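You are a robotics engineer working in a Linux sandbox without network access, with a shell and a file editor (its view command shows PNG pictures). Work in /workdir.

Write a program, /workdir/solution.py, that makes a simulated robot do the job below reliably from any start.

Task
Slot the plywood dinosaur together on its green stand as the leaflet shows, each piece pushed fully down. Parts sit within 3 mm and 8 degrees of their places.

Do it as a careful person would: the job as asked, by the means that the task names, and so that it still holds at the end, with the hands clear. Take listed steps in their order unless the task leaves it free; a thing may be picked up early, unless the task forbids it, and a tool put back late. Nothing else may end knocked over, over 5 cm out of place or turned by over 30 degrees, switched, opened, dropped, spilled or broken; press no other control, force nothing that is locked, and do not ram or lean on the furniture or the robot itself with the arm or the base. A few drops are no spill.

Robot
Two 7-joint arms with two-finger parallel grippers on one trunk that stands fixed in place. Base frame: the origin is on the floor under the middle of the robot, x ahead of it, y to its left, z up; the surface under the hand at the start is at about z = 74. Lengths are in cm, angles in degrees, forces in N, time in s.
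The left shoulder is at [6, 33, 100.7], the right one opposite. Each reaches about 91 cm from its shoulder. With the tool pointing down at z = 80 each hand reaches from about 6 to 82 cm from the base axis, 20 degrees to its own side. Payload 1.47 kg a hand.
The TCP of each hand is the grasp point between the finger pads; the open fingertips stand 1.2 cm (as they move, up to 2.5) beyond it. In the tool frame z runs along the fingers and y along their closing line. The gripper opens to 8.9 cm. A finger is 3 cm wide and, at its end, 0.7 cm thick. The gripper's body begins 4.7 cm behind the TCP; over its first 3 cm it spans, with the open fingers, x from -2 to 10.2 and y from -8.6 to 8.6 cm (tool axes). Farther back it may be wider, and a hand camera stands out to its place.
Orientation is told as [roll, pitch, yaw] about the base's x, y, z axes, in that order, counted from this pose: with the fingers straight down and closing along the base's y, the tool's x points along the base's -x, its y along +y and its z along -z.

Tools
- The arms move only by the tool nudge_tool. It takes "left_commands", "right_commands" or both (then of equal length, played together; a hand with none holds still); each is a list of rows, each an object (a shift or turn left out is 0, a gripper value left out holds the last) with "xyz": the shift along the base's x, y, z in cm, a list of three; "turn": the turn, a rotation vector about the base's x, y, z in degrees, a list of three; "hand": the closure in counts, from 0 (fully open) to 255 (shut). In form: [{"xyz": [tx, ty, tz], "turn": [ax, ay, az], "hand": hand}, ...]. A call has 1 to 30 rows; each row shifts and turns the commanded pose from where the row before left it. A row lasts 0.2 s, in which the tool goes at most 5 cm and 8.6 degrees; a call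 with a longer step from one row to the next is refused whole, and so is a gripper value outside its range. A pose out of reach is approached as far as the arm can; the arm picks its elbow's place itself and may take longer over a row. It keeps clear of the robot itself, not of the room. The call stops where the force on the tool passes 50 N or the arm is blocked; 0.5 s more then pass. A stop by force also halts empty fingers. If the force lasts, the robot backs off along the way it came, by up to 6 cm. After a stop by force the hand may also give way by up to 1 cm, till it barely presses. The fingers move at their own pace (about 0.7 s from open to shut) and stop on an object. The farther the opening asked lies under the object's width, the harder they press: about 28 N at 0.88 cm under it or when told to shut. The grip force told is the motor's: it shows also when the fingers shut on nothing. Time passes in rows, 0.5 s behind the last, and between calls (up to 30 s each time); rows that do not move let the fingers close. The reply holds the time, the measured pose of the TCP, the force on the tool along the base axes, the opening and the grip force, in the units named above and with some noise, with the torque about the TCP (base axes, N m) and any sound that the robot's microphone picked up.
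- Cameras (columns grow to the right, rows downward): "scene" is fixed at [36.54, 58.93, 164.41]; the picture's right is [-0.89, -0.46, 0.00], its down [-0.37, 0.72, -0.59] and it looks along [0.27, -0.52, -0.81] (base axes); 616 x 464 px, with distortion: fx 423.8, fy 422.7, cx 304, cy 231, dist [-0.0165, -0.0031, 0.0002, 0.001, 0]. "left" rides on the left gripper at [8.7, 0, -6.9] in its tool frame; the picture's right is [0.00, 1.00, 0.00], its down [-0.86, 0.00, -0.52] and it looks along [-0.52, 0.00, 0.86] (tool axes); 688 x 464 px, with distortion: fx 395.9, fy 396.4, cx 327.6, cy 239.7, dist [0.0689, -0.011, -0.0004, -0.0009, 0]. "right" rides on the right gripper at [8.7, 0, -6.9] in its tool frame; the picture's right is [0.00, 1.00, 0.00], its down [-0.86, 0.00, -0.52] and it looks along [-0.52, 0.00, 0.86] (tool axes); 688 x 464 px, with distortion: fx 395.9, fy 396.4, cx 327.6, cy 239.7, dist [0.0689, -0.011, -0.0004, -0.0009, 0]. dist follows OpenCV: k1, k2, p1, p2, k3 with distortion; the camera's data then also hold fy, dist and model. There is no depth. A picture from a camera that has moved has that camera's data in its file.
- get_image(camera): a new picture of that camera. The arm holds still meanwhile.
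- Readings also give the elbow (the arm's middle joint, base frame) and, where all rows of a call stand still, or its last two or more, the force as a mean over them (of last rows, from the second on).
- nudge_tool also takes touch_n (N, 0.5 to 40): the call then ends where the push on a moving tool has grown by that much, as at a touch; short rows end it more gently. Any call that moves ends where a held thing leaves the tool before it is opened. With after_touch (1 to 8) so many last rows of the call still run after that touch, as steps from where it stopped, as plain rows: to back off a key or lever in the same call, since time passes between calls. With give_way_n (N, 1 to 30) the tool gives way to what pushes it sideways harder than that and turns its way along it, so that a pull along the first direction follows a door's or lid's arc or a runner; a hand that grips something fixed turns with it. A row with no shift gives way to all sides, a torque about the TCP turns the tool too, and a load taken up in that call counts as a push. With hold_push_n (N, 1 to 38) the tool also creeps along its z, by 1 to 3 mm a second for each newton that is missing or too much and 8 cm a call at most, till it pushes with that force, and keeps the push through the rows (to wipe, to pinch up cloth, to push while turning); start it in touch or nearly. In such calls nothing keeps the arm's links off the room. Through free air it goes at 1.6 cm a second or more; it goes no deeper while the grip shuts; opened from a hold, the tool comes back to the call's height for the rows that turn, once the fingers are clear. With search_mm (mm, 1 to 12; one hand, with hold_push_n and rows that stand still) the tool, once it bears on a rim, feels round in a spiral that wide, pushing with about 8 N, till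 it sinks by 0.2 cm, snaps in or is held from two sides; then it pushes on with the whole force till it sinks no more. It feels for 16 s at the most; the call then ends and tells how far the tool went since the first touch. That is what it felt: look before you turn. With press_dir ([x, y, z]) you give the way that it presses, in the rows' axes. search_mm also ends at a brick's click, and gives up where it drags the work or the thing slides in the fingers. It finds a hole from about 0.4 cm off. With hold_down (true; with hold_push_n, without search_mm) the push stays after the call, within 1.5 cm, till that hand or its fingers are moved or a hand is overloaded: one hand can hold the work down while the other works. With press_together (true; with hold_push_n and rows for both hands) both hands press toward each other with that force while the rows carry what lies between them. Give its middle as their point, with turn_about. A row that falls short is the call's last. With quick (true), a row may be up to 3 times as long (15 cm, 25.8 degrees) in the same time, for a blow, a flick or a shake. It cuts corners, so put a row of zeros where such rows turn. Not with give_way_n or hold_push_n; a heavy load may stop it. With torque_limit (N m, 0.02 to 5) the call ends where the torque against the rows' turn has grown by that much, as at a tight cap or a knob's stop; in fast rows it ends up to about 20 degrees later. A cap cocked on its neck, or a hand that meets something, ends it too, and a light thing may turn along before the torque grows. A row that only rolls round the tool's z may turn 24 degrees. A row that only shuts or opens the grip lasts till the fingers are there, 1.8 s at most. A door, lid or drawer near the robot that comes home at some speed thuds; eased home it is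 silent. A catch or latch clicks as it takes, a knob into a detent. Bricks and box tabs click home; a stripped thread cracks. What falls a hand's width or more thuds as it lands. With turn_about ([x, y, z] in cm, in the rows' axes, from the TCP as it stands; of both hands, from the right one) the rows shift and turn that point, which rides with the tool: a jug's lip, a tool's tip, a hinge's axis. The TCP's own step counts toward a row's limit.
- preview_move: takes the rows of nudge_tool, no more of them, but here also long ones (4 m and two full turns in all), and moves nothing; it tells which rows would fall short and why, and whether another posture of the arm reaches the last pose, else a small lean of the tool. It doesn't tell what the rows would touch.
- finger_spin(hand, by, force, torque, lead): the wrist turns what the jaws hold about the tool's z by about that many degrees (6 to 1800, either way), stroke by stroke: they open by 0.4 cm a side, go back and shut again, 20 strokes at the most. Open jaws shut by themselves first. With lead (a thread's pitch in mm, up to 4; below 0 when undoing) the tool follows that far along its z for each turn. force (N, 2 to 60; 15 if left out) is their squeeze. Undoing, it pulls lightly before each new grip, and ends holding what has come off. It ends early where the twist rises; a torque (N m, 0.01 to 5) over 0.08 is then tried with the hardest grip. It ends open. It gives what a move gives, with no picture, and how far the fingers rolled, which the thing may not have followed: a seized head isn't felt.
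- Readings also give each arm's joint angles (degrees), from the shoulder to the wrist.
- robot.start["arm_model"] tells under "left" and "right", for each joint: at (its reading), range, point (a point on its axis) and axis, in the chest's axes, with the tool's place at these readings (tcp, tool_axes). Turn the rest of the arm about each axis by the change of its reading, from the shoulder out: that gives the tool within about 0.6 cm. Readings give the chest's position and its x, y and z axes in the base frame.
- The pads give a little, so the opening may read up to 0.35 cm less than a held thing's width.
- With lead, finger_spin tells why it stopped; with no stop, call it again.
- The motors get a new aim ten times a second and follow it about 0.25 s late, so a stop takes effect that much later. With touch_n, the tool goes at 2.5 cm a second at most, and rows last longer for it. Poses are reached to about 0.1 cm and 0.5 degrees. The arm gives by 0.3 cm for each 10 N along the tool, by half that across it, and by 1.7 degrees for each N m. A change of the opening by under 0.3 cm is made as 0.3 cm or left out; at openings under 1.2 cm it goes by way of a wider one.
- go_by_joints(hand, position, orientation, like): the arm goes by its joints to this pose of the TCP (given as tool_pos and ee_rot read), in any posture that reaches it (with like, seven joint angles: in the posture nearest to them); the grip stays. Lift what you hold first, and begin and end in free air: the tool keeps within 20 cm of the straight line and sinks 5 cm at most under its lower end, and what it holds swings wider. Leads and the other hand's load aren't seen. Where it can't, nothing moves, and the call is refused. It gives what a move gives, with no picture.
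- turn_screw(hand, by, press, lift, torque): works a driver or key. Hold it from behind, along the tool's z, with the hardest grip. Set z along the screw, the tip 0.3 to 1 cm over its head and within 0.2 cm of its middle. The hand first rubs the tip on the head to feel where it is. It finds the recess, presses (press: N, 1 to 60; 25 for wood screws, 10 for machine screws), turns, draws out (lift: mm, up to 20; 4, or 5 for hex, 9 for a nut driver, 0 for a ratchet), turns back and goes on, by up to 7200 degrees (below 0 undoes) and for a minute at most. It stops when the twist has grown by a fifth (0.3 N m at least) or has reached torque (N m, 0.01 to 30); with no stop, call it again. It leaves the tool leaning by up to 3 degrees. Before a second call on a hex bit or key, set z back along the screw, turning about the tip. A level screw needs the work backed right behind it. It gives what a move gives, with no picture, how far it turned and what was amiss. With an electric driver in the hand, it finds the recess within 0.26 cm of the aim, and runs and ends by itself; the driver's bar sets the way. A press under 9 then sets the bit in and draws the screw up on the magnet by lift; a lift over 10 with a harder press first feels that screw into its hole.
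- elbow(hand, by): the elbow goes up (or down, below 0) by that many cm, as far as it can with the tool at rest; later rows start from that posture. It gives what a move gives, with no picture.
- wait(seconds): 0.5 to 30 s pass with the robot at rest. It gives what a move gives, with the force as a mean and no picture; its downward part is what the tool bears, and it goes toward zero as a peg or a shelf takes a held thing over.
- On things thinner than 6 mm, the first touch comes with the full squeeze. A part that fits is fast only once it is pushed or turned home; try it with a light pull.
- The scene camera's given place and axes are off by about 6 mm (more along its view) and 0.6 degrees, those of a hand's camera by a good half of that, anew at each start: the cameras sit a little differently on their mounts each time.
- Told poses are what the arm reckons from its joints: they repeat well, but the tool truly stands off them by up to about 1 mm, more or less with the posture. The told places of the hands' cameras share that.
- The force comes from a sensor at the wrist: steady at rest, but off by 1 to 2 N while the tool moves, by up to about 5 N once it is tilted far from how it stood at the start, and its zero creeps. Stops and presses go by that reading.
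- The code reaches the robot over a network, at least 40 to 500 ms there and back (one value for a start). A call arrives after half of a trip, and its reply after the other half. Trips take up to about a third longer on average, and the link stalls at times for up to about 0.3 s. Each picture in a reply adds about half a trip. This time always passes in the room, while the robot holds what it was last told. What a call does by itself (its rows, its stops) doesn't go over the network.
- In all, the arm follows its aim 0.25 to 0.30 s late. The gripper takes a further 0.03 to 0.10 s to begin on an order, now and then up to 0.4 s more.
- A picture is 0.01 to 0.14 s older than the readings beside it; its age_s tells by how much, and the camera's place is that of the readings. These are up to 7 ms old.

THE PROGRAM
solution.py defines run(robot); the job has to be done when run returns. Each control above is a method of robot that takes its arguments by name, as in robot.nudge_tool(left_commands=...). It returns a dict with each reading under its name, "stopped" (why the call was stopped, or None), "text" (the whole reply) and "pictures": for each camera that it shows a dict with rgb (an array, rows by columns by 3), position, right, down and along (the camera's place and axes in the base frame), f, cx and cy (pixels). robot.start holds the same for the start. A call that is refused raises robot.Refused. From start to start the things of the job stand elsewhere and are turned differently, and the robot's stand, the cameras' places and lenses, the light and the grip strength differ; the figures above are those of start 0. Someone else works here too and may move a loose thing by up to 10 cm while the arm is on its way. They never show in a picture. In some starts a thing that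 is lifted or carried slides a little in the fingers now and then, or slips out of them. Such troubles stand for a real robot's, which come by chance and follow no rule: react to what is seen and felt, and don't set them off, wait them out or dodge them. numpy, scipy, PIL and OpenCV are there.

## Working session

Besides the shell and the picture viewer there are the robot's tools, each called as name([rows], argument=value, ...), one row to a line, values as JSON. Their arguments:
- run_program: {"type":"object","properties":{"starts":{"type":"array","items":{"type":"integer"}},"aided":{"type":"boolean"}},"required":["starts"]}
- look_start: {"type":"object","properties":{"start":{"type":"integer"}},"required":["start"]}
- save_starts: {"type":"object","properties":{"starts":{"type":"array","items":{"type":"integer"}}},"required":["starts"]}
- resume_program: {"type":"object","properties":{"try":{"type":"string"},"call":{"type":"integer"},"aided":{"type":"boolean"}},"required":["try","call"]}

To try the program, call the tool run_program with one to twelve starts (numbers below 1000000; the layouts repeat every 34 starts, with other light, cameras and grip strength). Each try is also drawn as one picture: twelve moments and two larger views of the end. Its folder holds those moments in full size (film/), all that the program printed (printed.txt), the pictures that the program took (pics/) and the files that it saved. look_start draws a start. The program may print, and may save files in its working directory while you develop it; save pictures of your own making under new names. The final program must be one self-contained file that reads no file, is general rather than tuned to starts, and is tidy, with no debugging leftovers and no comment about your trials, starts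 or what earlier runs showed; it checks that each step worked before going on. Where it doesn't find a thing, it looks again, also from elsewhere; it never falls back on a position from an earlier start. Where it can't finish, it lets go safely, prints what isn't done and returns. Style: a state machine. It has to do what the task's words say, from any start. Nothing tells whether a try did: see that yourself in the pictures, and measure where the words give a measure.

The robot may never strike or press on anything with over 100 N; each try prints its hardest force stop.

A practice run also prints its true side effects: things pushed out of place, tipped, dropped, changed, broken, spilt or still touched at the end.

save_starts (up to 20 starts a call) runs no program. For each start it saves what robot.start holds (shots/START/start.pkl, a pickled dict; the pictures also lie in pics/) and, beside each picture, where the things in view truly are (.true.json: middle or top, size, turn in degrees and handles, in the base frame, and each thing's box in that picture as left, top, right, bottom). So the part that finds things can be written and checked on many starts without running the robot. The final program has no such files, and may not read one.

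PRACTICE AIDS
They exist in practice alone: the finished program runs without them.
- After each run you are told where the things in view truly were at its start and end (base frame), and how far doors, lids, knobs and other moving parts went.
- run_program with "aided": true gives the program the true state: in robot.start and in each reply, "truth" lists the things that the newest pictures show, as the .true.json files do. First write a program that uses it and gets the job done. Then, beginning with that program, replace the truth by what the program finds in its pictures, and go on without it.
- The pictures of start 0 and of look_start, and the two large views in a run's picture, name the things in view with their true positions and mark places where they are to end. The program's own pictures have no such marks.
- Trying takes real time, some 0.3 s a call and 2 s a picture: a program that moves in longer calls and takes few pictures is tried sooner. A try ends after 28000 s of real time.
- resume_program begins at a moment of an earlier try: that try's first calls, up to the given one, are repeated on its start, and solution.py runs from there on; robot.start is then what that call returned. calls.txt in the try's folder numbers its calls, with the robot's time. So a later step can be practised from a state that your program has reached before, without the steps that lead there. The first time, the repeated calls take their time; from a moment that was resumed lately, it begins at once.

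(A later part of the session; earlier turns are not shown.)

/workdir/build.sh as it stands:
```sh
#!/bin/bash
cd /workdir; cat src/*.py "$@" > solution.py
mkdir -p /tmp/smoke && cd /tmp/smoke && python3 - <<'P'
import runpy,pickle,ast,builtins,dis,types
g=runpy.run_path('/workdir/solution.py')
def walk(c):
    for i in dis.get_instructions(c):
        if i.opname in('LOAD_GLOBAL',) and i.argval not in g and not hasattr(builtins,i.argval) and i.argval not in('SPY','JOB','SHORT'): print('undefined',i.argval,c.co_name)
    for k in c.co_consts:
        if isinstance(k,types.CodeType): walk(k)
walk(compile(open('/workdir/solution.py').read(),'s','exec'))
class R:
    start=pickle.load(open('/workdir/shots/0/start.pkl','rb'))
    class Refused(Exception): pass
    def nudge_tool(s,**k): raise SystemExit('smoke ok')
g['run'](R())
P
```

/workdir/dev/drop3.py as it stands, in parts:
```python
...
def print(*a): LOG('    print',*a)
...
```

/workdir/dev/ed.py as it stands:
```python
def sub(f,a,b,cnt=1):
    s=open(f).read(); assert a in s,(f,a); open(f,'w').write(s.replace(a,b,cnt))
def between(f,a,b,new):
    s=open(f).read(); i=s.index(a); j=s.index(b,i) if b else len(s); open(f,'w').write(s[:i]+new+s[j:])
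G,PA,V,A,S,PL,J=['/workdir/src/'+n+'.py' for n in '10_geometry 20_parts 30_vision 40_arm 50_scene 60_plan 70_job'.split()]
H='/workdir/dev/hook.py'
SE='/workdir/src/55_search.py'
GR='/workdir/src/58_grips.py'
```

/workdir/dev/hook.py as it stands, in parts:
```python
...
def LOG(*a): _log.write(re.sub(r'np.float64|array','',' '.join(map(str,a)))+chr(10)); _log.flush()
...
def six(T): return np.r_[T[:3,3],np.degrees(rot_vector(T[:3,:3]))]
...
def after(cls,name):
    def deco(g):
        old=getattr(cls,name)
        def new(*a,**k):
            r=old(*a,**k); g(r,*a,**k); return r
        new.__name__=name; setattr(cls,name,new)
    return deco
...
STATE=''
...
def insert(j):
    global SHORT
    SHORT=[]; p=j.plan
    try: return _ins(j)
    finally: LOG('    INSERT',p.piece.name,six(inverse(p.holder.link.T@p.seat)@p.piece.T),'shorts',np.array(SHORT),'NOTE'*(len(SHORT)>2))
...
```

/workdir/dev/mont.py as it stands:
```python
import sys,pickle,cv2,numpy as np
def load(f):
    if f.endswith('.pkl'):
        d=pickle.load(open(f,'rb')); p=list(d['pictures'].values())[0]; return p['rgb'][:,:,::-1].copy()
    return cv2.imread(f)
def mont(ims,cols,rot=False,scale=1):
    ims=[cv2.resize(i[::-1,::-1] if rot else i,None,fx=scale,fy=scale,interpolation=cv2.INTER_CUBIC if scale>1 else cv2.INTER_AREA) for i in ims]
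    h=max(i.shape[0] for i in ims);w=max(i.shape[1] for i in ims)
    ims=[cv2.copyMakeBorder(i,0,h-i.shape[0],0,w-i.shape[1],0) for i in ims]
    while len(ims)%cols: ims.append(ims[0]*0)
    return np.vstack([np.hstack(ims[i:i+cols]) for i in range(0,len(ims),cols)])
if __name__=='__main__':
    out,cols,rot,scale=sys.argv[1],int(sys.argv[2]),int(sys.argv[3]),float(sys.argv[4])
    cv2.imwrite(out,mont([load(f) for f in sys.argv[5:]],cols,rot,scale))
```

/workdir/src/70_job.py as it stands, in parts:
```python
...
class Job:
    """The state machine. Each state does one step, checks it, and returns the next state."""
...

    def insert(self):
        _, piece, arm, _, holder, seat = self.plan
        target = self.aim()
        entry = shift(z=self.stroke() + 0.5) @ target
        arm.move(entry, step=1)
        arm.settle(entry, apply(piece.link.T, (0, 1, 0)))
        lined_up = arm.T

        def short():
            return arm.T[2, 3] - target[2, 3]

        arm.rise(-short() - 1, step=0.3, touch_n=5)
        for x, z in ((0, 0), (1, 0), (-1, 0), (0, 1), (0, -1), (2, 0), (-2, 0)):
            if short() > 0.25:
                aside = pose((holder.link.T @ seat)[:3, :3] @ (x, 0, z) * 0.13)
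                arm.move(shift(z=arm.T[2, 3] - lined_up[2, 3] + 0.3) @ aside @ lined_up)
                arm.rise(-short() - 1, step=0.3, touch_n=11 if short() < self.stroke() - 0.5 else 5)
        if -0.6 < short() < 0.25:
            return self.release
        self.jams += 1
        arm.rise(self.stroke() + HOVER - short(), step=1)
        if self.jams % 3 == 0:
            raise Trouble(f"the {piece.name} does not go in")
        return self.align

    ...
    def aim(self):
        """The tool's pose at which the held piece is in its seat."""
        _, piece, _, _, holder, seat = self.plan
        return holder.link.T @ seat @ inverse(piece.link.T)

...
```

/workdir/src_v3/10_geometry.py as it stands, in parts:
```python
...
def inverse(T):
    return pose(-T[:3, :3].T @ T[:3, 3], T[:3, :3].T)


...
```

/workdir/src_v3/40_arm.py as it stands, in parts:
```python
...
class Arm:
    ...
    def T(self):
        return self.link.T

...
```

```bash
cd /workdir && grep -n "INSERT.*NOTE" runs/02[345]*/log.txt | cut -c6-220; n=$(grep -n "INSERT hind.*NOTE" runs/025_start343/log.txt | head -1 | cut -d: -f1); sed -n "$((n-32)),$((n+22))p" runs/025_start343/log.txt | cut -c1-220
```

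```text
024_start354/log.txt:279:    INSERT horns [-0.22  7.03 -0.07  0.09 -0.21 -0.06] shorts [1.97 2.   1.93 1.91 1.99 1.85] NOTE
025_start343/log.txt:125:    INSERT hind legs [-0.31  4.82 -0.05  0.14 -0.02  0.02] shorts [0.49 0.47 0.49 0.48 0.46 0.45 0.57 0.41] NOTE
025_start356/log.txt:389:    INSERT purple rib [-0.43  7.11 -0.36  0.33 -0.23 -0.71] shorts [0.59 0.58 0.46 0.49 0.42 0.34 0.36 0.42] NOTE
[180 421s] choose_seat
  PLAN hind legs right block cost 3.5 w0.6 at [ 0.2 11.8] dir [ 0.3 -0.9  0. ]
[180 421s] carry
    refit ['183_right'] block 0.92 [ 0.05 -0.08 -0.09  0.   -0.   -0.02]
[183 428s] align
    refit ['189_right', '190_left'] block 0.92 [ 0.02  0.04 -0.08  0.02 -0.02 -0.02] ('cam', ([ 0.09, -0.06, -0.04,  0.02,  0.06, -0.03]))
    refit_piece ['189_right', '190_left'] [(0.65), (0.92)] [ 0.17 -0.16 -0.    0.21  0.17  1.44]
    refit_piece ['189_right', '190_left'] [(0.67), (0.91)] [ 0.01 -0.   -0.    0.02  0.05  0.02]
    refit_piece ['189_right', '190_left'] [(0.67), (0.91)] [ 0.    0.   -0.    0.01  0.01 -0.  ]
    NOTE in_hand search 0.8 vs [(0.67), (0.91)]
    refit ['189_right', '190_left'] block 0.92 [-0.    0.   -0.09  0.02 -0.02 -0.  ] ('cam', ([ 0.08, -0.05, -0.03,  0.03,  0.07, -0.05]))
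      held [(0.67), (0.92)] [-0.06  0.05  0.01  0.18  0.23 -0.27]
[190 440s] insert
    INSERT hind legs [ 0.04  0.12 -0.01 -0.27  0.17  0.11] shorts [0.12] 
[193 449s] release
    refit ['196_right', '197_left'] block 0.91 [-0.02 -0.04 -0.07  0.01 -0.02 -0.03] ('cam', ([ 0.09, -0.01, -0.01,  0.03,  0.1 , -0.05]))
    seen [0.9]
[197 452s] choose
  PLAN hind legs left stand cost 0.5 w0.6 at [ 0.1 11.8] dir [ 0.3 -1.   0. ]
[197 452s] pick
    refit ['204_left'] block 0.93 [-0.05  0.05 -0.07  0.01 -0.    0.05]
    grasp left 0.6 0.6 [0.3, -0.4, -0.7] lean 15
[211 480s] carry
    refit ['215_left'] stand 0.86 [0.02 0.   0.01 0.   0.   0.07]
[215 485s] align
    refit ['221_left', '222_right'] stand 0.9 [ 0.02  0.01  0.01  0.01  0.01 -0.01] ('cam', ([ 0.  ,  0.05, -0.03, -0.06,  0.  ,  0.  ]))
    refit_piece ['221_left', '222_right'] [(0.87), (0.95)] [ 0.01  0.14 -0.01  0.07  0.14 -0.17]
    refit_piece ['221_left', '222_right'] [(0.87), (0.95)] [ 0.    0.   -0.01  0.05  0.03 -0.  ]
    refit_piece ['221_left', '222_right'] [(0.87), (0.95)] [ 0.    0.   -0.01  0.04 -0.   -0.  ]
    refit ['221_left', '222_right'] stand 0.9 [0.   0.   0.01 0.01 0.01 0.01] ('cam', ([ 0.01,  0.05, -0.03, -0.06, -0.  ,  0.01]))
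      held [(0.87), (0.95)] [-0.02 -0.02 -0.01  0.05  0.16 -0.01]
[222 496s] insert
    INSERT hind legs [-0.31  4.82 -0.05  0.14 -0.02  0.02] shorts [0.49 0.47 0.49 0.48 0.46 0.45 0.57 0.41] NOTE
[239 529s] align
    refit ['245_left', '246_right'] stand 0.9 [-0.01 -0.02  0.    0.01  0.02 -0.1 ] ('cam', ([ 0.01,  0.03, -0.03, -0.06, -0.  , -0.01]))
    refit_piece ['245_left', '246_right'] [(0.88), (0.95)] [ 0.13 -0.35 -0.01  0.06  0.15  0.51]
    refit_piece ['245_left', '246_right'] [(0.88), (0.95)] [ 0.   -0.01 -0.01  0.03  0.03  0.04]
    refit_piece ['245_left', '246_right'] [(0.88), (0.95)] [ 0.   -0.   -0.    0.02  0.    0.01]
    refit ['245_left', '246_right'] stand 0.9 [0.   0.   0.   0.01 0.02 0.  ] ('cam', ([ 0.01,  0.03, -0.05, -0.06,  0.  , -0.01]))
      held [(0.85), (0.95)] [-0.01 -0.02 -0.01  0.07  0.26 -0.01]
[246 538s] insert
    INSERT hind legs [ 0.01  0.05  0.03 -0.06  0.23 -0.15] shorts [0.05] 
[249 545s] release
    refit ['252_left', '253_right'] stand 0.94 [-0.03 -0.02  0.02  0.02  0.02 -0.  ] ('cam', ([-0.01,  0.01, -0.03, -0.05, -0.01, -0.  ]))
    seen [0.96]
[253 549s] choose
  PLAN backbone left stand cost 2.1 w0.6 at [-0.1  5. ] dir [-0.3 -1.  -0. ]
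[253 549s] pick
    refit ['260_left'] batten 0.96 [ 0.   -0.06 -0.01 -0.   -0.   -0.06]
    grasp left 0.6 0.6 [0.0, 0.2, -0.3] lean 15
[264 574s] carry
    NOTE DROP backbone
   !!! TILTED 265 {'name': 'dinosaur backbone', 'centre': [62.4, 28.5, 76.8], 'size': [41.5, 0.6, 8.1], 'yaw': -107.0, 'tilt': 79, 'foot_top_z': [75.2, 78.5]}
   !!! TILTED 266 {'name': 'dinosaur backbone', 'centre': [61.9, 28.8, 76.7], 'size': [41.5, 0.6, 8.1], 'yaw': -106.0, 'tilt': 73, 'foot_top_z': [74.0, 79.4]}
  TROUBLE the piece slipped out of the left hand
```

```bash
cd /workdir && export OMP_NUM_THREADS=1 OPENBLAS_NUM_THREADS=1; cat > /tmp/e.py <<'E'
exec(open('/workdir/dev/ed.py').read())
sub(J,'''    def insert(self):
''','''    def insert(self):
        """Pushes the piece home. One that stops short may have slid in the fingers, so it is looked at again;
        if it then stops short once more, the hand feels to the sides."""
''')
sub(J,'''        for x, z in ((0, 0), (1, 0), (-1, 0), (0, 1), (0, -1), (2, 0), (-2, 0)):
''','''        for x, z in [(0, 0)] + [(1, 0), (-1, 0), (0, 1), (0, -1), (2, 0), (-2, 0)] * bool(self.jams):
''')
E
python3 /tmp/e.py; ./build.sh dev/hook.py; (for s in 22 5 6 7 8 9; do python3 dev/t_search.py 017_start$s; done > /tmp/ts_new.txt 2>&1 &) ; cat dev/sum.py
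```

```text
import sys,re,glob
for d in sorted(glob.glob(f'runs/{sys.argv[1]}*')):
    L=open(d+'/log.txt').read().split('\n'); print('==',d); cur=prev=''; seen=[]
    for l in L:
        nums=[float(x) for x in re.findall(r'-?\d+\.\d*',l)]
        if 'PLAN' in l: cur=' '.join(l.split()[1:5])
        if l.startswith('['): st=re.sub(r' \d+s\]','',l[1:])
        bad=any(k in l for k in('TROUBLE','MOVED','Error','Traceback','NOTE','print Not','print All'))
        if '#' in l: bad=not any(k in l for k in('touch','thud','preview_move'))
        if ' held' in l and len(nums)>=8: bad|=min(nums[:2])<.5
        if 'refit' in l: bad|=nums[0]<.55
        if 'INSERT' in l and bad: l='INSERT '+cur+l[l.index('shorts')+6:-5]
        if 'seen [' in l: bad|=min(nums)<.5
        if 'PLAN' in l and 'stand' not in l: bad=True; l='park '+cur
        if 'find_stored' in l: bad|='None' in l or nums[-1]<.5
        if 'slipped' in l and 'DROP' in prev: bad=False
        if 'TILTED' not in l and '#' not in l: prev=l
        if any(k in l for k in('in_hand search','refused','refit_piece','left the tool','DROP')) or l.startswith('park') or ('slid' in l and nums[-1]<.3) or ('took' in l and 'hand_over' in st): bad=False
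        key=re.sub(r'[-\d. ]+','',l)+cur
        if bad and seen.count(key)>=2: bad=False
        if bad: seen.append(key); print(' ',st,'|',re.sub(r'\s+',' ',l).replace('NOTE ','')[:200].strip())
    print('   end',st,cur)smoke ok
```

run_program(starts=[374,379,380,381,382,391,392,395,397,399], aided=true)

```text
start 374: the program ran to its end; ended at 817 s after 440 calls; force stops 0; side effects: none; picture: runs/026_start374/film.png
truly, at the start (base frame, cm): dinosaur stand middle [60.6, 9.5, 75.3], turned -74.0 degrees; dinosaur backbone middle [40.7, 18.1, 78.8], turned -85.0 degrees; front legs piece middle [63.0, 38.9, 82.1], turned -103.0 degrees; hind legs piece middle [63.4, -22.6, 82.2], turned -70.0 degrees; dinosaur rib middle [61.4, 32.1, 79.6], turned -103.0 degrees; dinosaur rib middle [63.8, 42.3, 80.3], turned -103.0 degrees; dinosaur rib middle [65.8, -29.2, 80.7], turned -70.0 degrees; dinosaur rib middle [61.0, -16.0, 80.5], turned -70.0 degrees; dinosaur rib middle [62.2, 35.5, 80.0], turned -103.0 degrees; dinosaur rib middle [67.0, -32.5, 79.1], turned -70.0 degrees; dinosaur rib middle [65.4, 49.1, 78.6], turned -103.0 degrees; dinosaur rib middle [62.2, -19.3, 78.1], turned -70.0 degrees; neck frill middle [64.6, -25.9, 79.0], turned -70.0 degrees; horns piece middle [64.5, 45.7, 78.8], turned -103.0 degrees; grooved batten middle [40.7, 18.0, 75.1], turned -85.0 degrees; slotted parts block middle [64.0, -24.3, 75.1], turned -70.0 degrees
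truly, at the end (base frame, cm): dinosaur stand middle [60.6, 9.5, 75.3], turned -74.0 degrees; dinosaur backbone middle [60.5, 9.7, 87.2], turned -74.0 degrees; front legs piece middle [58.8, 15.9, 82.1], turned -74.0 degrees; hind legs piece middle [62.6, 2.4, 82.2], turned -74.0 degrees; dinosaur rib middle [58.0, 18.6, 86.9], turned -74.0 degrees; dinosaur rib middle [59.6, 13.2, 87.7], turned -74.0 degrees; dinosaur rib middle [60.3, 10.5, 87.8], turned -74.0 degrees; dinosaur rib middle [61.1, 7.8, 87.8], turned -74.0 degrees; dinosaur rib middle [61.8, 5.1, 88.1], turned -74.0 degrees; dinosaur rib middle [63.3, -0.3, 87.1], turned -74.0 degrees; dinosaur rib middle [64.1, -3.0, 86.1], turned -74.0 degrees; dinosaur rib middle [64.8, -5.7, 85.2], turned -74.0 degrees; neck frill middle [57.3, 21.3, 88.6], turned -74.0 degrees; horns piece middle [56.5, 24.0, 88.0], turned -74.0 degrees; slotted parts block middle [63.4, 40.6, 75.1], turned -103.0 degrees
All pieces are mounted.

start 379: the program ran to its end; ended at 761 s after 495 calls; force stops 0; side effects: none; picture: runs/026_start379/film.png
truly, at the start (base frame, cm): dinosaur stand middle [68.1, 19.5, 75.3], turned -77.0 degrees; dinosaur backbone middle [51.5, 12.6, 78.8], turned -94.0 degrees; front legs piece middle [58.4, 52.6, 82.1], turned -78.0 degrees; hind legs piece middle [74.0, -12.5, 82.2], turned -100.0 degrees; dinosaur rib middle [59.9, 45.8, 79.6], turned -78.0 degrees; dinosaur rib middle [57.7, 56.1, 80.3], turned -78.0 degrees; dinosaur rib middle [72.8, -19.4, 80.7], turned -100.0 degrees; dinosaur rib middle [75.2, -5.6, 80.5], turned -100.0 degrees; dinosaur rib middle [59.1, 49.2, 80.0], turned -78.0 degrees; dinosaur rib middle [72.3, -22.9, 79.1],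 turned -100.0 degrees; dinosaur rib middle [56.2, 62.9, 78.6], turned -78.0 degrees; dinosaur rib middle [74.6, -9.1, 78.1], turned -100.0 degrees; neck frill middle [73.4, -16.0, 79.0], turned -100.0 degrees; horns piece middle [56.9, 59.5, 78.8], turned -78.0 degrees; grooved batten middle [51.5, 12.5, 75.1], turned -94.0 degrees
truly, at the end (base frame, cm): dinosaur stand middle [68.1, 19.5, 75.3], turned -77.0 degrees; dinosaur backbone middle [68.1, 19.6, 87.2], turned -77.0 degrees; front legs piece middle [66.6, 25.9, 82.1], turned -77.0 degrees; hind legs piece middle [69.7, 12.3, 82.2], turned -77.0 degrees; dinosaur rib middle [66.0, 28.7, 86.9], turned -77.0 degrees; dinosaur rib middle [67.2, 23.2, 87.7], turned -77.0 degrees; dinosaur rib middle [67.9, 20.5, 87.8], turned 103.0 degrees; dinosaur rib middle [68.5, 17.7, 87.8], turned -77.0 degrees; dinosaur rib middle [69.1, 15.0, 88.1], turned -77.0 degrees; dinosaur rib middle [70.3, 9.6, 87.1], turned -77.0 degrees; dinosaur rib middle [71.0, 6.8, 86.1], turned -77.0 degrees; dinosaur rib middle [71.6, 4.1, 85.2], turned -77.0 degrees; neck frill middle [65.4, 31.4, 88.6], turned 103.0 degrees; horns piece middle [64.7, 34.1, 88.0], turned -77.0 degrees; slotted parts block middle [58.1, 54.3, 75.1], turned -78.0 degrees
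All pieces are mounted.

start 380: the program ran to its end; ended at 673 s after 418 calls; force stops 0; side effects: none; picture: runs/026_start380/film.png
truly, at the start (base frame, cm): dinosaur stand middle [57.4, 16.3, 75.3], turned -83.0 degrees; dinosaur backbone middle [40.9, 16.7, 78.8], turned -84.0 degrees; front legs piece middle [68.9, 45.1, 82.1], turned -95.0 degrees; hind legs piece middle [65.3, -17.2, 82.2], turned -95.0 degrees; dinosaur rib middle [68.2, 38.2, 79.6], turned -95.0 degrees; dinosaur rib middle [69.2, 48.6, 80.3], turned -95.0 degrees; dinosaur rib middle [64.7, -24.2, 80.7], turned -95.0 degrees; dinosaur rib middle [65.8, -10.2, 80.5], turned -95.0 degrees; dinosaur rib middle [68.6, 41.6, 80.0], turned -95.0 degrees; dinosaur rib middle [64.4, -27.7, 79.1], turned -95.0 degrees; dinosaur rib middle [69.9, 55.6, 78.6], turned -95.0 degrees; dinosaur rib middle [65.5, -13.7, 78.1], turned -95.0 degrees; neck frill middle [64.9, -20.7, 79.0], turned -95.0 degrees; horns piece middle [69.5, 52.1, 78.8], turned -95.0 degrees; grooved batten middle [40.9, 16.6, 75.1], turned -84.0 degrees; slotted parts block middle [65.1, -19.0, 75.1], turned -95.0 degrees
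truly, at the end (base frame, cm): dinosaur stand middle [57.4, 16.3, 75.3], turned -83.0 degrees; dinosaur backbone middle [57.3, 16.5, 87.2], turned -84.0 degrees; front legs piece middle [56.6, 22.9, 82.1], turned -83.0 degrees; hind legs piece middle [58.2, 9.0, 82.2], turned -83.0 degrees; dinosaur rib middle [56.3, 25.7, 86.9], turned -84.0 degrees; dinosaur rib middle [56.9, 20.1, 87.7], turned -84.0 degrees; dinosaur rib middle [57.3, 17.3, 87.8], turned -84.0 degrees; dinosaur rib middle [57.6, 14.6, 87.8], turned -83.0 degrees; dinosaur rib middle [57.9, 11.8, 88.1], turned -84.0 degrees; dinosaur rib middle [58.5, 6.2, 87.1], turned -84.0 degrees; dinosaur rib middle [58.8, 3.4, 86.1], turned -84.0 degrees; dinosaur rib middle [59.1, 0.6, 85.2], turned -84.0 degrees; neck frill middle [56.0, 28.5, 88.6], turned -84.0 degrees; horns piece middle [55.7, 31.3, 88.0], turned -84.0 degrees; slotted parts block middle [69.1, 46.9, 75.1], turned -95.0 degrees
All pieces are mounted.

start 381: the program ran to its end; ended at 893 s after 574 calls; force stops 0; side effects: none; picture: runs/026_start381/film.png
truly, at the start (base frame, cm): dinosaur stand middle [70.1, 24.6, 75.3], turned -105.0 degrees; dinosaur backbone middle [50.2, 22.2, 78.8], turned -89.0 degrees; front legs piece middle [67.2, 52.8, 82.1], turned -89.0 degrees; hind legs piece middle [72.6, -7.7, 82.2], turned -78.0 degrees; dinosaur rib middle [67.3, 45.9, 79.6], turned -89.0 degrees; dinosaur rib middle [67.1, 56.3, 80.3], turned -89.0 degrees; dinosaur rib middle [74.1, -14.5, 80.7], turned -78.0 degrees; dinosaur rib middle [71.1, -0.9, 80.5], turned -78.0 degrees; dinosaur rib middle [67.2, 49.4, 80.0], turned -89.0 degrees; dinosaur rib middle [74.9, -18.0, 79.1], turned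 -78.0 degrees; dinosaur rib middle [66.9, 63.3, 78.6], turned -89.0 degrees; dinosaur rib middle [71.9, -4.3, 78.1], turned -78.0 degrees; neck frill middle [73.4, -11.1, 79.0], turned -78.0 degrees; horns piece middle [66.9, 59.8, 78.8], turned -89.0 degrees; grooved batten middle [50.2, 22.1, 75.1], turned -89.0 degrees
truly, at the end (base frame, cm): dinosaur stand middle [70.1, 24.6, 75.3], turned -105.0 degrees; dinosaur backbone middle [70.1, 24.8, 87.2], turned -105.0 degrees; front legs piece middle [71.8, 31.0, 82.1], turned -105.0 degrees; hind legs piece middle [68.1, 17.5, 82.2], turned -105.0 degrees; dinosaur rib middle [72.6, 33.7, 86.9], turned -105.0 degrees; dinosaur rib middle [71.1, 28.3, 87.7], turned -105.0 degrees; dinosaur rib middle [70.4, 25.6, 87.8], turned 75.0 degrees; dinosaur rib middle [69.6, 22.9, 87.8], turned -105.0 degrees; dinosaur rib middle [68.9, 20.2, 88.1], turned -105.0 degrees; dinosaur rib middle [67.4, 14.8, 87.1], turned 75.0 degrees; dinosaur rib middle [66.6, 12.1, 86.1], turned -105.0 degrees; dinosaur rib middle [65.9, 9.4, 85.2], turned 75.0 degrees; neck frill middle [73.3, 36.4, 88.6], turned 75.0 degrees; horns piece middle [74.1, 39.1, 88.0], turned -105.0 degrees; slotted parts block middle [67.1, 54.6, 75.1], turned -89.0 degrees
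All pieces are mounted.

start 382: the program ran to its end; ended at 752 s after 441 calls; force stops 0; side effects: none; picture: runs/026_start382/film.png
truly, at the start (base frame, cm): dinosaur stand middle [60.7, 24.4, 75.3], turned -85.0 degrees; dinosaur backbone middle [45.4, 14.0, 78.8], turned -96.0 degrees; front legs piece middle [50.2, 53.4, 82.1], turned -94.0 degrees; hind legs piece middle [62.9, -5.2, 82.2], turned -107.0 degrees; dinosaur rib middle [49.7, 46.4, 79.6], turned -94.0 degrees; dinosaur rib middle [50.4, 56.9, 80.3], turned -94.0 degrees; dinosaur rib middle [60.9, -11.9, 80.7], turned -107.0 degrees; dinosaur rib middle [64.9, 1.5, 80.5], turned -107.0 degrees; dinosaur rib middle [50.0, 49.9, 80.0], turned -94.0 degrees; dinosaur rib middle [59.9, -15.2, 79.1], turned -107.0 degrees; dinosaur rib middle [50.8, 63.9, 78.6], turned -94.0 degrees; dinosaur rib middle [63.9, -1.8, 78.1], turned -107.0 degrees; neck frill middle [61.9, -8.5, 79.0], turned -107.0 degrees; horns piece middle [50.5, 60.4, 78.8], turned -94.0 degrees; grooved batten middle [45.4, 13.9, 75.1], turned -96.0 degrees; slotted parts block middle [62.4, -6.8, 75.1], turned -107.0 degrees
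truly, at the end (base frame, cm): dinosaur stand middle [60.7, 24.4, 75.3], turned -85.0 degrees; dinosaur backbone middle [60.7, 24.6, 87.2], turned -85.0 degrees; front legs piece middle [60.1, 31.0, 82.1], turned -85.0 degrees; hind legs piece middle [61.4, 17.1, 82.2], turned -84.0 degrees; dinosaur rib middle [59.9, 33.8, 86.9], turned -85.0 degrees; dinosaur rib middle [60.4, 28.2, 87.7], turned -84.0 degrees; dinosaur rib middle [60.6, 25.5, 87.8], turned -85.0 degrees; dinosaur rib middle [60.9, 22.7, 87.8], turned -85.0 degrees; dinosaur rib middle [61.1, 19.9, 88.1], turned -85.0 degrees; dinosaur rib middle [61.7, 14.3, 87.1], turned -85.0 degrees; dinosaur rib middle [61.9, 11.5, 86.1], turned -85.0 degrees; dinosaur rib middle [62.2, 8.7, 85.2], turned -85.0 degrees; neck frill middle [59.6, 36.6, 88.6], turned -84.0 degrees; horns piece middle [59.4, 39.4, 88.0], turned -85.0 degrees; slotted parts block middle [50.3, 55.2, 75.1], turned -94.0 degrees
All pieces are mounted.

start 391: the program ran to its end; ended at 731 s after 413 calls; force stops 0; side effects: none; picture: runs/026_start391/film.png
truly, at the start (base frame, cm): dinosaur stand middle [59.6, 30.0, 75.3], turned -99.0 degrees; dinosaur backbone middle [38.0, 30.1, 78.8], turned -98.0 degrees; front legs piece middle [55.1, 62.6, 82.1], turned -117.0 degrees; hind legs piece middle [63.5, 1.8, 82.2], turned -96.0 degrees; dinosaur rib middle [52.0, 56.3, 79.6], turned -117.0 degrees; dinosaur rib middle [56.7, 65.7, 80.3], turned -117.0 degrees; dinosaur rib middle [62.8, -5.2, 80.7], turned -96.0 degrees; dinosaur rib middle [64.2, 8.8, 80.5], turned -96.0 degrees; dinosaur rib middle [53.5, 59.4, 80.0], turned -117.0 degrees; dinosaur rib middle [62.5, -8.6, 79.1],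 turned -96.0 degrees; dinosaur rib middle [59.8, 72.0, 78.6], turned -117.0 degrees; dinosaur rib middle [63.8, 5.3, 78.1], turned -96.0 degrees; neck frill middle [63.1, -1.7, 79.0], turned -96.0 degrees; horns piece middle [58.2, 68.9, 78.8], turned -117.0 degrees; grooved batten middle [38.0, 29.9, 75.1], turned -98.0 degrees; slotted parts block middle [63.3, 0.1, 75.1], turned -96.0 degrees
truly, at the end (base frame, cm): dinosaur stand middle [59.6, 30.0, 75.3], turned -99.0 degrees; dinosaur backbone middle [59.7, 30.2, 87.2], turned -99.0 degrees; front legs piece middle [60.7, 36.5, 82.1], turned -99.0 degrees; hind legs piece middle [58.5, 22.7, 82.2], turned -99.0 degrees; dinosaur rib middle [61.1, 39.3, 86.9], turned -99.0 degrees; dinosaur rib middle [60.2, 33.8, 87.7], turned -99.0 degrees; dinosaur rib middle [59.8, 31.0, 87.8], turned -99.0 degrees; dinosaur rib middle [59.4, 28.3, 87.8], turned -99.0 degrees; dinosaur rib middle [59.0, 25.5, 88.1], turned -99.0 degrees; dinosaur rib middle [58.1, 20.0, 87.1], turned -99.0 degrees; dinosaur rib middle [57.7, 17.2, 86.1], turned -99.0 degrees; dinosaur rib middle [57.2, 14.4, 85.2], turned -99.0 degrees; neck frill middle [61.5, 42.1, 88.6], turned -99.0 degrees; horns piece middle [61.9, 44.9, 88.0], turned -99.0 degrees; slotted parts block middle [55.9, 64.1, 75.1], turned -117.0 degrees; dinosaur leaflet middle [81.4, 34.3, 87.3], turned -90.0 degrees
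All pieces are mounted.

start 392: the program ran to its end; ended at 764 s after 510 calls; force stops 0; side effects: none; picture: runs/026_start392/film.png
truly, at the start (base frame, cm): dinosaur stand middle [58.3, 21.8, 75.3], turned -88.0 degrees; dinosaur backbone middle [45.7, 18.3, 78.8], turned -92.0 degrees; front legs piece middle [63.4, 52.0, 82.1], turned -102.0 degrees; hind legs piece middle [60.8, -13.4, 82.2], turned -63.0 degrees; dinosaur rib middle [62.0, 45.2, 79.6], turned -102.0 degrees; dinosaur rib middle [64.1, 55.5, 80.3], turned -102.0 degrees; dinosaur rib middle [64.0, -19.6, 80.7], turned -63.0 degrees; dinosaur rib middle [57.6, -7.2, 80.5], turned -63.0 degrees; dinosaur rib middle [62.7, 48.6, 80.0], turned -102.0 degrees; dinosaur rib middle [65.6, -22.7, 79.1], turned -63.0 degrees; dinosaur rib middle [65.6, 62.3, 78.6], turned -102.0 degrees; dinosaur rib middle [59.2, -10.3, 78.1], turned -63.0 degrees; neck frill middle [62.4, -16.5, 79.0], turned -63.0 degrees; horns piece middle [64.8, 58.9, 78.8], turned -102.0 degrees; grooved batten middle [45.7, 18.1, 75.1], turned -92.0 degrees
truly, at the end (base frame, cm): dinosaur stand middle [58.3, 21.8, 75.3], turned -88.0 degrees; dinosaur backbone middle [58.4, 22.0, 87.2], turned -89.0 degrees; front legs piece middle [58.2, 28.4, 82.1], turned -88.0 degrees; hind legs piece middle [58.5, 14.4, 82.2], turned -88.0 degrees; dinosaur rib middle [58.1, 31.2, 86.9], turned -89.0 degrees; dinosaur rib middle [58.3, 25.6, 87.7], turned -89.0 degrees; dinosaur rib middle [58.3, 22.8, 87.8], turned 91.0 degrees; dinosaur rib middle [58.4, 20.0, 87.8], turned -89.0 degrees; dinosaur rib middle [58.5, 17.2, 88.1], turned -89.0 degrees; dinosaur rib middle [58.6, 11.6, 87.1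], turned -89.0 degrees; dinosaur rib middle [58.7, 8.8, 86.1], turned -89.0 degrees; dinosaur rib middle [58.8, 6.0, 85.2], turned -89.0 degrees; neck frill middle [58.1, 34.0, 88.6], turned -88.0 degrees; horns piece middle [58.0, 36.8, 88.0], turned -89.0 degrees; slotted parts block middle [63.8, 53.7, 75.1], turned -102.0 degrees
All pieces are mounted.

start 395: the program ran to its end; ended at 828 s after 532 calls; force stops 0; side effects: none; picture: runs/026_start395/film.png
truly, at the start (base frame, cm): dinosaur stand middle [70.6, 16.2, 75.3], turned -87.0 degrees; dinosaur backbone middle [50.3, 19.4, 78.8], turned -84.0 degrees; front legs piece middle [67.9, 47.9, 82.1], turned -94.0 degrees; hind legs piece middle [62.6, -14.5, 82.2], turned -92.0 degrees; dinosaur rib middle [67.4, 40.9, 79.6], turned -94.0 degrees; dinosaur rib middle [68.1, 51.4, 80.3], turned -94.0 degrees; dinosaur rib middle [62.4, -21.5, 80.7], turned -92.0 degrees; dinosaur rib middle [62.9, -7.5, 80.5], turned -92.0 degrees; dinosaur rib middle [67.6, 44.4, 80.0], turned -94.0 degrees; dinosaur rib middle [62.2, -25.0, 79.1], turned -92.0 degrees; dinosaur rib middle [68.6, 58.4, 78.6], turned -94.0 degrees; dinosaur rib middle [62.8, -11.0, 78.1], turned -92.0 degrees; neck frill middle [62.5, -18.0, 79.0], turned -92.0 degrees; horns piece middle [68.3, 54.9, 78.8], turned -94.0 degrees; grooved batten middle [50.4, 19.3, 75.1], turned -84.0 degrees; slotted parts block middle [62.6, -16.3, 75.1], turned -92.0 degrees
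truly, at the end (base frame, cm): dinosaur stand middle [70.6, 16.2, 75.3], turned -87.0 degrees; dinosaur backbone middle [70.7, 16.4, 87.2], turned -88.0 degrees; front legs piece middle [70.4, 22.8, 82.1], turned -87.0 degrees; hind legs piece middle [71.0, 8.8, 82.2], turned -87.0 degrees; dinosaur rib middle [70.3, 25.6, 86.9], turned -88.0 degrees; dinosaur rib middle [70.5, 20.0, 87.7], turned -87.0 degrees; dinosaur rib middle [70.6, 17.2, 87.8], turned 93.0 degrees; dinosaur rib middle [70.8, 14.4, 87.8], turned -87.0 degrees; dinosaur rib middle [70.9, 11.6, 88.1], turned -87.0 degrees; dinosaur rib middle [71.1, 6.0, 87.1], turned -87.0 degrees; dinosaur rib middle [71.2, 3.2, 86.1], turned -88.0 degrees; dinosaur rib middle [71.4, 0.4, 85.2], turned -88.0 degrees; neck frill middle [70.1, 28.4, 88.6], turned -87.0 degrees; horns piece middle [70.0, 31.2, 88.0], turned -88.0 degrees; slotted parts block middle [68.0, 49.6, 75.1], turned -94.0 degrees
All pieces are mounted.

start 397: the program ran to its end; ended at 704 s after 448 calls; force stops 0; side effects: none; picture: runs/026_start397/film.png
truly, at the start (base frame, cm): dinosaur stand middle [57.5, 20.9, 75.3], turned -91.0 degrees; dinosaur backbone middle [40.1, 25.4, 78.8], turned -89.0 degrees; front legs piece middle [54.8, 52.3, 82.1], turned -96.0 degrees; hind legs piece middle [62.6, -9.6, 82.2], turned -76.0 degrees; dinosaur rib middle [54.1, 45.3, 79.6], turned -96.0 degrees; dinosaur rib middle [55.2, 55.8, 80.3], turned -96.0 degrees; dinosaur rib middle [64.3, -16.4, 80.7], turned -76.0 degrees; dinosaur rib middle [60.9, -2.8, 80.5], turned -76.0 degrees; dinosaur rib middle [54.4, 48.8, 80.0], turned -96.0 degrees; dinosaur rib middle [65.2, -19.8, 79.1], turned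 -76.0 degrees; dinosaur rib middle [55.9, 62.7, 78.6], turned -96.0 degrees; dinosaur rib middle [61.7, -6.2, 78.1], turned -76.0 degrees; neck frill middle [63.5, -13.0, 79.0], turned -76.0 degrees; slotted parts block middle [63.0, -11.3, 75.1], turned -76.0 degrees; grooved batten middle [40.1, 25.3, 75.1], turned -89.0 degrees
truly, at the end (base frame, cm): dinosaur stand middle [57.5, 20.9, 75.3], turned -91.0 degrees; dinosaur backbone middle [57.5, 21.1, 87.2], turned -91.0 degrees; front legs piece middle [57.5, 27.5, 82.1], turned -91.0 degrees; hind legs piece middle [57.4, 13.5, 82.2], turned -91.0 degrees; dinosaur rib middle [57.6, 30.3, 86.9], turned -91.0 degrees; dinosaur rib middle [57.5, 24.7, 87.7], turned -91.0 degrees; dinosaur rib middle [57.5, 21.9, 87.8], turned -91.0 degrees; dinosaur rib middle [57.5, 19.1, 87.8], turned -91.0 degrees; dinosaur rib middle [57.4, 16.3, 88.1], turned -91.0 degrees; dinosaur rib middle [57.4, 10.7, 87.1], turned -91.0 degrees; dinosaur rib middle [57.3, 7.9, 86.1], turned -91.0 degrees; dinosaur rib middle [57.3, 5.1, 85.2], turned -91.0 degrees; neck frill middle [57.6, 33.1, 88.6], turned -91.0 degrees; horns piece middle [57.7, 35.9, 88.0], turned -91.0 degrees; slotted parts block middle [55.0, 54.0, 75.1], turned -96.0 degrees
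All pieces are mounted.

start 399: the program ran to its end; ended at 929 s after 441 calls; force stops 0; side effects: none; picture: runs/026_start399/film.png
truly, at the start (base frame, cm): dinosaur stand middle [57.9, 26.4, 75.3], turned -95.0 degrees; dinosaur backbone middle [34.9, 29.9, 78.8], turned -92.0 degrees; front legs piece middle [62.6, 56.2, 82.1], turned -104.0 degrees; hind legs piece middle [60.5, -3.2, 82.2], turned -57.0 degrees; dinosaur rib middle [60.9, 49.4, 79.6], turned -104.0 degrees; dinosaur rib middle [63.4, 59.6, 80.3], turned -104.0 degrees; dinosaur rib middle [64.4, -9.0, 80.7], turned -57.0 degrees; dinosaur rib middle [56.7, 2.6, 80.5], turned -57.0 degrees; dinosaur rib middle [61.7, 52.8, 80.0], turned -104.0 degrees; dinosaur rib middle [66.3, -12.0, 79.1], turned -57.0 degrees; dinosaur rib middle [65.1, 66.4, 78.6], turned -104.0 degrees; dinosaur rib middle [58.6, -0.3, 78.1], turned -57.0 degrees; neck frill middle [62.4, -6.1, 79.0], turned -57.0 degrees; horns piece middle [64.2, 63.0, 78.8], turned -104.0 degrees; grooved batten middle [34.9, 29.8, 75.1], turned -92.0 degrees
truly, at the end (base frame, cm): dinosaur stand middle [57.9, 26.4, 75.3], turned -95.0 degrees; dinosaur backbone middle [58.0, 26.6, 87.2], turned -95.0 degrees; front legs piece middle [58.5, 33.0, 82.1], turned -95.0 degrees; hind legs piece middle [57.3, 19.0, 82.2], turned -95.0 degrees; dinosaur rib middle [58.8, 35.8, 86.9], turned -95.0 degrees; dinosaur rib middle [58.3, 30.2, 87.7], turned -95.0 degrees; dinosaur rib middle [58.0, 27.4, 87.8], turned -95.0 degrees; dinosaur rib middle [57.8, 24.6, 87.8], turned -95.0 degrees; dinosaur rib middle [57.6, 21.8, 88.1], turned -95.0 degrees; dinosaur rib middle [57.1, 16.3, 87.1],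 turned -95.0 degrees; dinosaur rib middle [56.8, 13.5, 86.1], turned -95.0 degrees; dinosaur rib middle [56.6, 10.7, 85.2], turned -95.0 degrees; neck frill middle [59.0, 38.6, 88.6], turned -95.0 degrees; horns piece middle [59.3, 41.3, 88.0], turned -95.0 degrees; slotted parts block middle [63.0, 57.9, 75.1], turned -104.0 degrees
All pieces are mounted.
```

```bash
cd /workdir; python3 dev/sum.py 026; grep -c agree /tmp/ts_new.txt; grep '<<<' /tmp/ts_new.txt; awk '/agree/{for(i=1;i<=NF;i++) if($i=="agree" && $(i+1)<0.62) print}' /tmp/ts_new.txt | grep -v '<<<'; pgrep -f t_search
```

```text
== runs/026_start374
  431 inspect | seen [0.61 0.48 0.84 0.78 0.77 0.88 0.95 0.9 0.92 0.8 0.61 0.95 0.77]
   end 440 report frill right stand cost
== runs/026_start379
  17 take_stock | find_leaflet no leaflet [87.13 1.11 67.56] 0.16
   end 495 report frill left stand cost
== runs/026_start380
   end 418 report frill left stand cost
== runs/026_start381
   end 574 report frill left stand cost
== runs/026_start382
   end 441 report frill left stand cost
== runs/026_start391
   end 413 report frill left stand cost
== runs/026_start392
   end 510 report frill left stand cost
== runs/026_start395
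  81 insert | INSERT front legs left stand [1.55 1.63 1.85 1.61 1.57 1.63 1.87 1.86]
  107 insert | INSERT front legs left stand [1.57 1.52 0.03]
   end 532 report frill left stand cost
== runs/026_start397
   end 448 report frill left stand cost
== runs/026_start399
   end 441 report frill left stand cost
52
22_04 orange rib 3 agree 0.06 score 0.00 rank 0 err 93.12 tilt 0/90 t 0.8+12.9 <<<
6_02 hind legs 2 agree 0.44 score 0.36 rank 0 err 103.78 tilt 80/75 t 0.7+12.2 <<<
7_01 front legs 3 agree 0.48 score 0.31 rank 0 err 186.74 tilt 76/0 t 1.0+18.8 <<<
8_12 horns 7 agree 0.18 score 1.32 rank 0 err 13.97 tilt 94/1 t 2.0+31.4 <<<
```

```bash
cd /workdir && grep -n "mounts" runs/026_start395/log.txt | cut -c1-300; awk '/PLAN front legs/{p=1} /PLAN hind/{p=0} p' runs/026_start395/log.txt | grep -v refit_piece | cut -c1-200; grep "joint\|^7[0-9] \|^8[0-3] " runs/026_start395/calls.txt | head -16 | cut -c1-260; python3 - <<'E'
import sys; sys.path.insert(0,'dev')
import cv2,glob
from mont import mont
fs=sorted(glob.glob('runs/026_start395/ov_0*'))[1:6]; print(fs)
cv2.imwrite('view/a.png',mont([cv2.imread(f) for f in fs[1:5]],2,0,.9))
E
```

```text
23:    mounts [([ 0.07,  0.03, -0.77, -0.41,  0.12,  0.08]), ([-0.23,  0.04, -0.23, -0.07,  0.39, -0.48])] [([ 70.7 ,  16.18, -87.32]), ([ 50.37,  19.23, -83.62]), ([68.05, 49.66, 86.25]), ([ 62.64, -16.31, -92.16])]
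  PLAN front legs left stand cost 0.0 w0.6 at [-0.1 11.7] dir [-0.2 -1.  -0. ]
[46 76s] pick
    refit ['051_left'] block 0.92 [-0.01  0.04 -0.04 -0.01  0.    0.01]
    grasp left 0.6 0.61 [0.2, 1.0, 0.2] lean 10
[57 117s] carry
    refit ['061_left'] stand 0.98 [ 0.01 -0.04  0.01 -0.   -0.01 -0.02]
[61 122s] align
    refit ['066_left', '067_right'] stand 0.99 [-0.02  0.01  0.01  0.   -0.02  0.04] ('cam', ([-0.04, -0.02, -0.01,  0.03, -0.01,  0.03]))
    refit ['066_left', '067_right'] stand 0.99 [ 0.    0.    0.01  0.01 -0.03 -0.  ] ('cam', ([-0.02, -0.01, -0.05,  0.03, -0.01,  0.05]))
      held [(0.86), (0.94)] [ 0.09  0.12  0.   -0.05  0.02 -0.08]
[67 129s] insert
    INSERT front legs [-0.09  4.89 -0.12  0.22  0.07 -0.17] shorts [1.64 1.69] 
[74 138s] align
    refit ['080_left', '081_right'] stand 0.99 [ 0.01 -0.01 -0.01  0.   -0.03  0.01] ('cam', ([-0.05,  0.02,  0.01,  0.02,  0.01,  0.06]))
    refit ['080_left', '081_right'] stand 0.99 [ 0.    0.   -0.02  0.   -0.04 -0.  ] ('cam', ([-0.03,  0.05, -0.03,  0.02,  0.01,  0.08]))
      held [(0.86), (0.87)] [ 0.09  0.02  0.   -0.04 -0.04 -0.01]
[81 143s] insert
    INSERT front legs [-0.23  4.83 -0.16 -0.18 -0.02  0.19] shorts [1.55 1.63 1.85 1.61 1.57 1.63 1.87 1.86] NOTE
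[100 165s] align
    refit ['106_left', '107_right'] stand 0.99 [-0.01 -0.01 -0.01  0.02 -0.03 -0.  ] ('cam', ([-0.05, -0.02, -0.04,  0.02, -0.03,  0.05]))
    refit ['106_left', '107_right'] stand 0.99 [ 0.    0.   -0.01  0.02 -0.04 -0.01] ('cam', ([-0.01,  0.01, -0.09,  0.02, -0.03,  0.09]))
      held [(0.89), (0.97)] [ 0.08  0.08  0.   -0.04  0.01  0.06]
[107 170s] insert
    INSERT front legs [ 0.06  0.03 -0.01  0.02  0.01 -0.45] shorts [1.57 1.52 0.03] NOTE
[113 180s] release
    refit ['116_left', '117_right'] stand 0.98 [ 0.01 -0.01  0.    0.04 -0.04 -0.01] ('cam', ([-0.  ,  0.02, -0.1 ,  0.01, -0.03,  0.1 ]))
    seen [0.96]
[117 182s] choose
2 4.7 s go_by_joints
4 8.8 s go_by_joints
5 10.4 s go_by_joints
7 12.2 s go_by_joints
9 14.7 s go_by_joints
10 16.5 s go_by_joints
12 19.0 s go_by_joints
14 22.2 s go_by_joints
16 24.6 s go_by_joints
18 33.9 s go_by_joints
20 37.5 s go_by_joints
22 40.9 s go_by_joints
24 43.5 s go_by_joints
26 46.1 s go_by_joints
28 49.0 s go_by_joints
30 52.0 s go_by_joints
['runs/026_start395/ov_061_left.jpg', 'runs/026_start395/ov_066_left.jpg', 'runs/026_start395/ov_067_right.jpg', 'runs/026_start395/ov_080_left.jpg', 'runs/026_start395/ov_081_right.jpg']
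```

View /workdir/view/a.png

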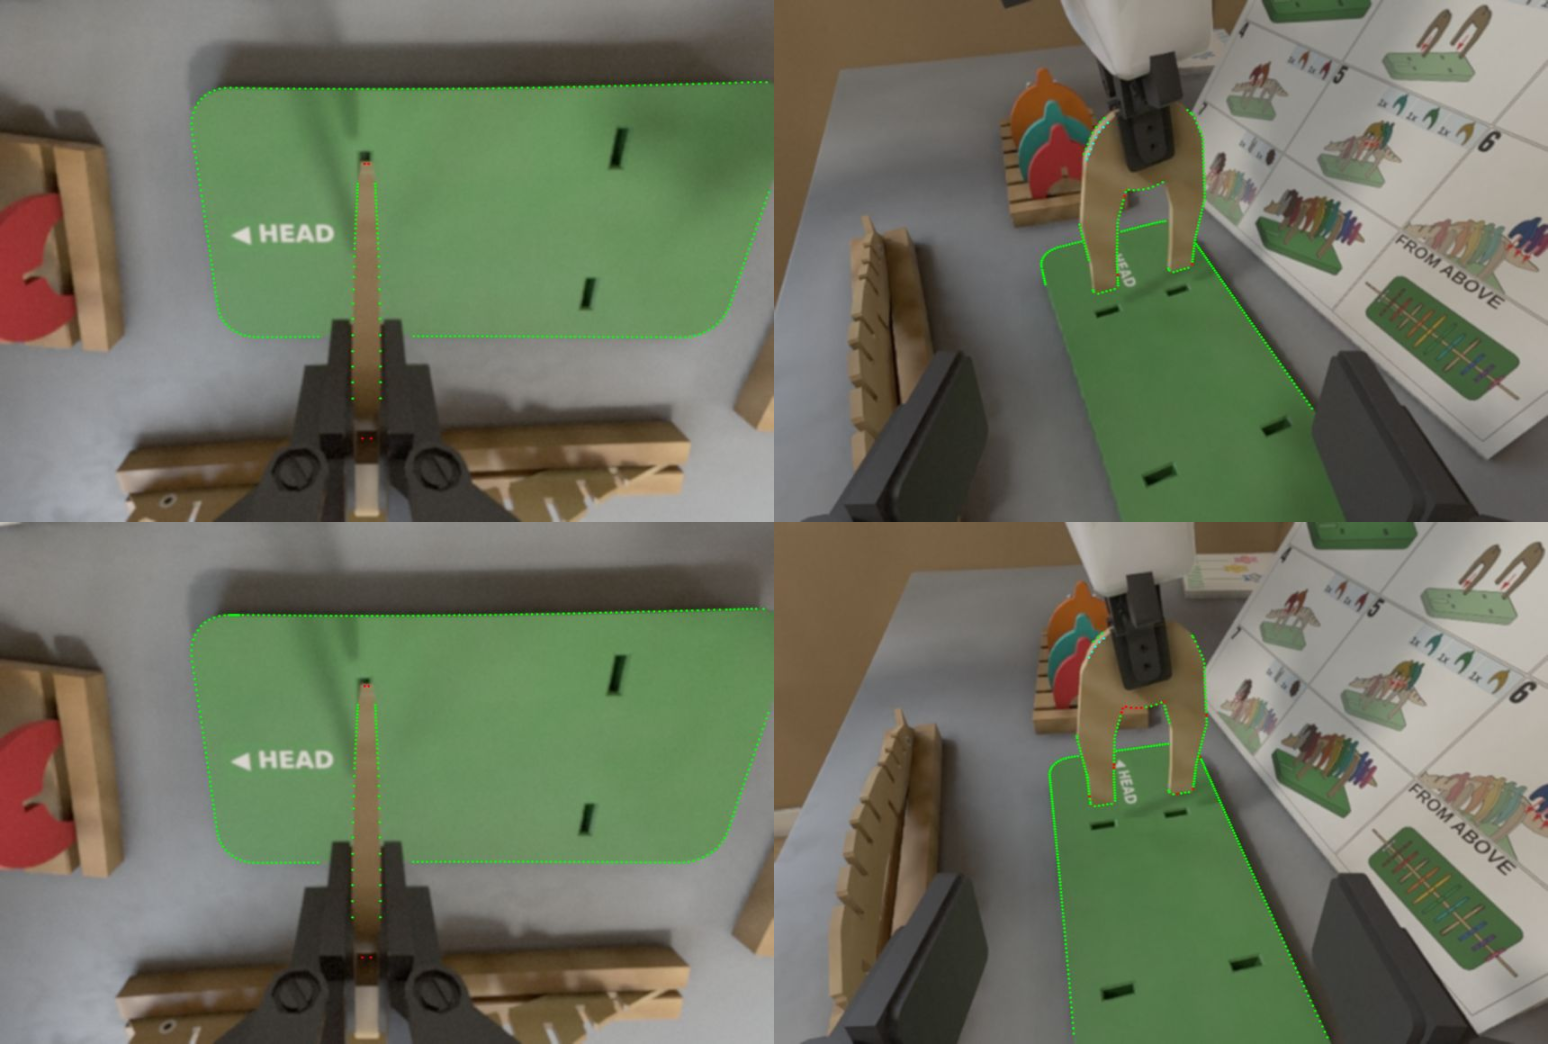

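```bash
cd /workdir && cat > /tmp/e.py <<'E'
exec(open('/workdir/dev/ed.py').read())
between(H,"@after(Arm,'rise')",None,'''def at_seat(a,tag):
    p=JOB.plan; Sx=p.holder.link.T@p.seat
    LOG('      push',tag,six(inverse(Sx)@p.piece.T),'F',Sx[:3,:3].T@SPY.last[a.side+'_wrist_force'],'M',Sx[:3,:3].T@SPY.last[a.side+'_wrist_torque'])
@after(Arm,'rise')
def _(r,a,by,**k):
    if STATE=='insert' and by<0: SHORT.append(a.T[2,3]-JOB.aim()[2,3]); at_seat(a,k.get('touch_n'))
@after(Arm,'settle')
def _(r,a,*k):
    if STATE=='insert': at_seat(a,'entry')
''')
E
python3 /tmp/e.py; cat > dev/stop2.py <<'E'
_rel=Job.release
def release(j):
    r=_rel(j)
    return None if j.plan.piece.name=='hind legs' and j.plan.holder is j.scene.stand else r
Job.release=release
E
./build.sh dev/hook.py dev/stop2.py; sed -n 1,54p src/40_arm.py | grep -n "FINEST\|HOVER"; cat dev/ins1.py | head -40; grep -h "INSERT.*legs" runs/0[12]*/log.txt | sed 's/.*shorts//' | awk '{n=NF; c[n]++} END{for(k in c) print k,c[k]}'
```

```text
10:FINEST_SHIFT, FINEST_TURN = 0.1, 0.5
def insert(self):
    _, piece, arm, _, holder, seat = self.plan
    watcher=self.other(arm)
    T=self.aim(); st=self.stroke()
    arm.settle(shift(z=st+.5)@T); LOG('    hover err',six(inverse(shift(z=st+.5)@T)@arm.T))
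    arm.nudge([{},{},{}]); f0=arm.force; t0=arm.torque
    z=st+.5
    while z>-1.6:
        d=.4 if z>1 else .2
        z-=d
        ok=arm.nudge([{'xyz':[0,0,-d]},{},{}])
        LOG('    z',round(z,2),'meas',arm.T[:3,3]-T[:3,3],six(inverse(T)@arm.T)[3:],'F',arm.force-f0,'M',arm.torque-t0)
        if not ok or (arm.force-f0)[2]>(35 if holder is self.scene.stand else 8): break
    arm.rise(.0); LOG('    relax',arm.T[:3,3]-T[:3,3],arm.force-f0)
    arm.nudge([{'xyz':[0,0,max(0,(arm.force-f0)[2]*.025)]},{},{}]); LOG('    relax',arm.T[:3,3]-T[:3,3],arm.force-f0)
    arm.set_opening(RELEASE_OPENING); LOG('    open',arm.opening,arm.T[:3,3]-T[:3,3],arm.force-f0)
    arm.rise(piece.bite+3,step=1)
    piece.attach(holder,seat,IN_PLACE if holder is self.scene.stand else IN_GROOVE)
    views=[arm.look(),watcher.look()]
    self.scene.refit(views,holder)
    for p in self.scene.group(holder)[1:]:
        if p is piece or p.shape.colour=='wood': LOG('      placed',p.name,round(self.scene.agreement(views,p),2),chg(p.link))
    return self.choose
Job.insert=insert
1 70
2 7
4 2
8 1
9 2
12 3
13 12
14 11
15 8smoke ok
```

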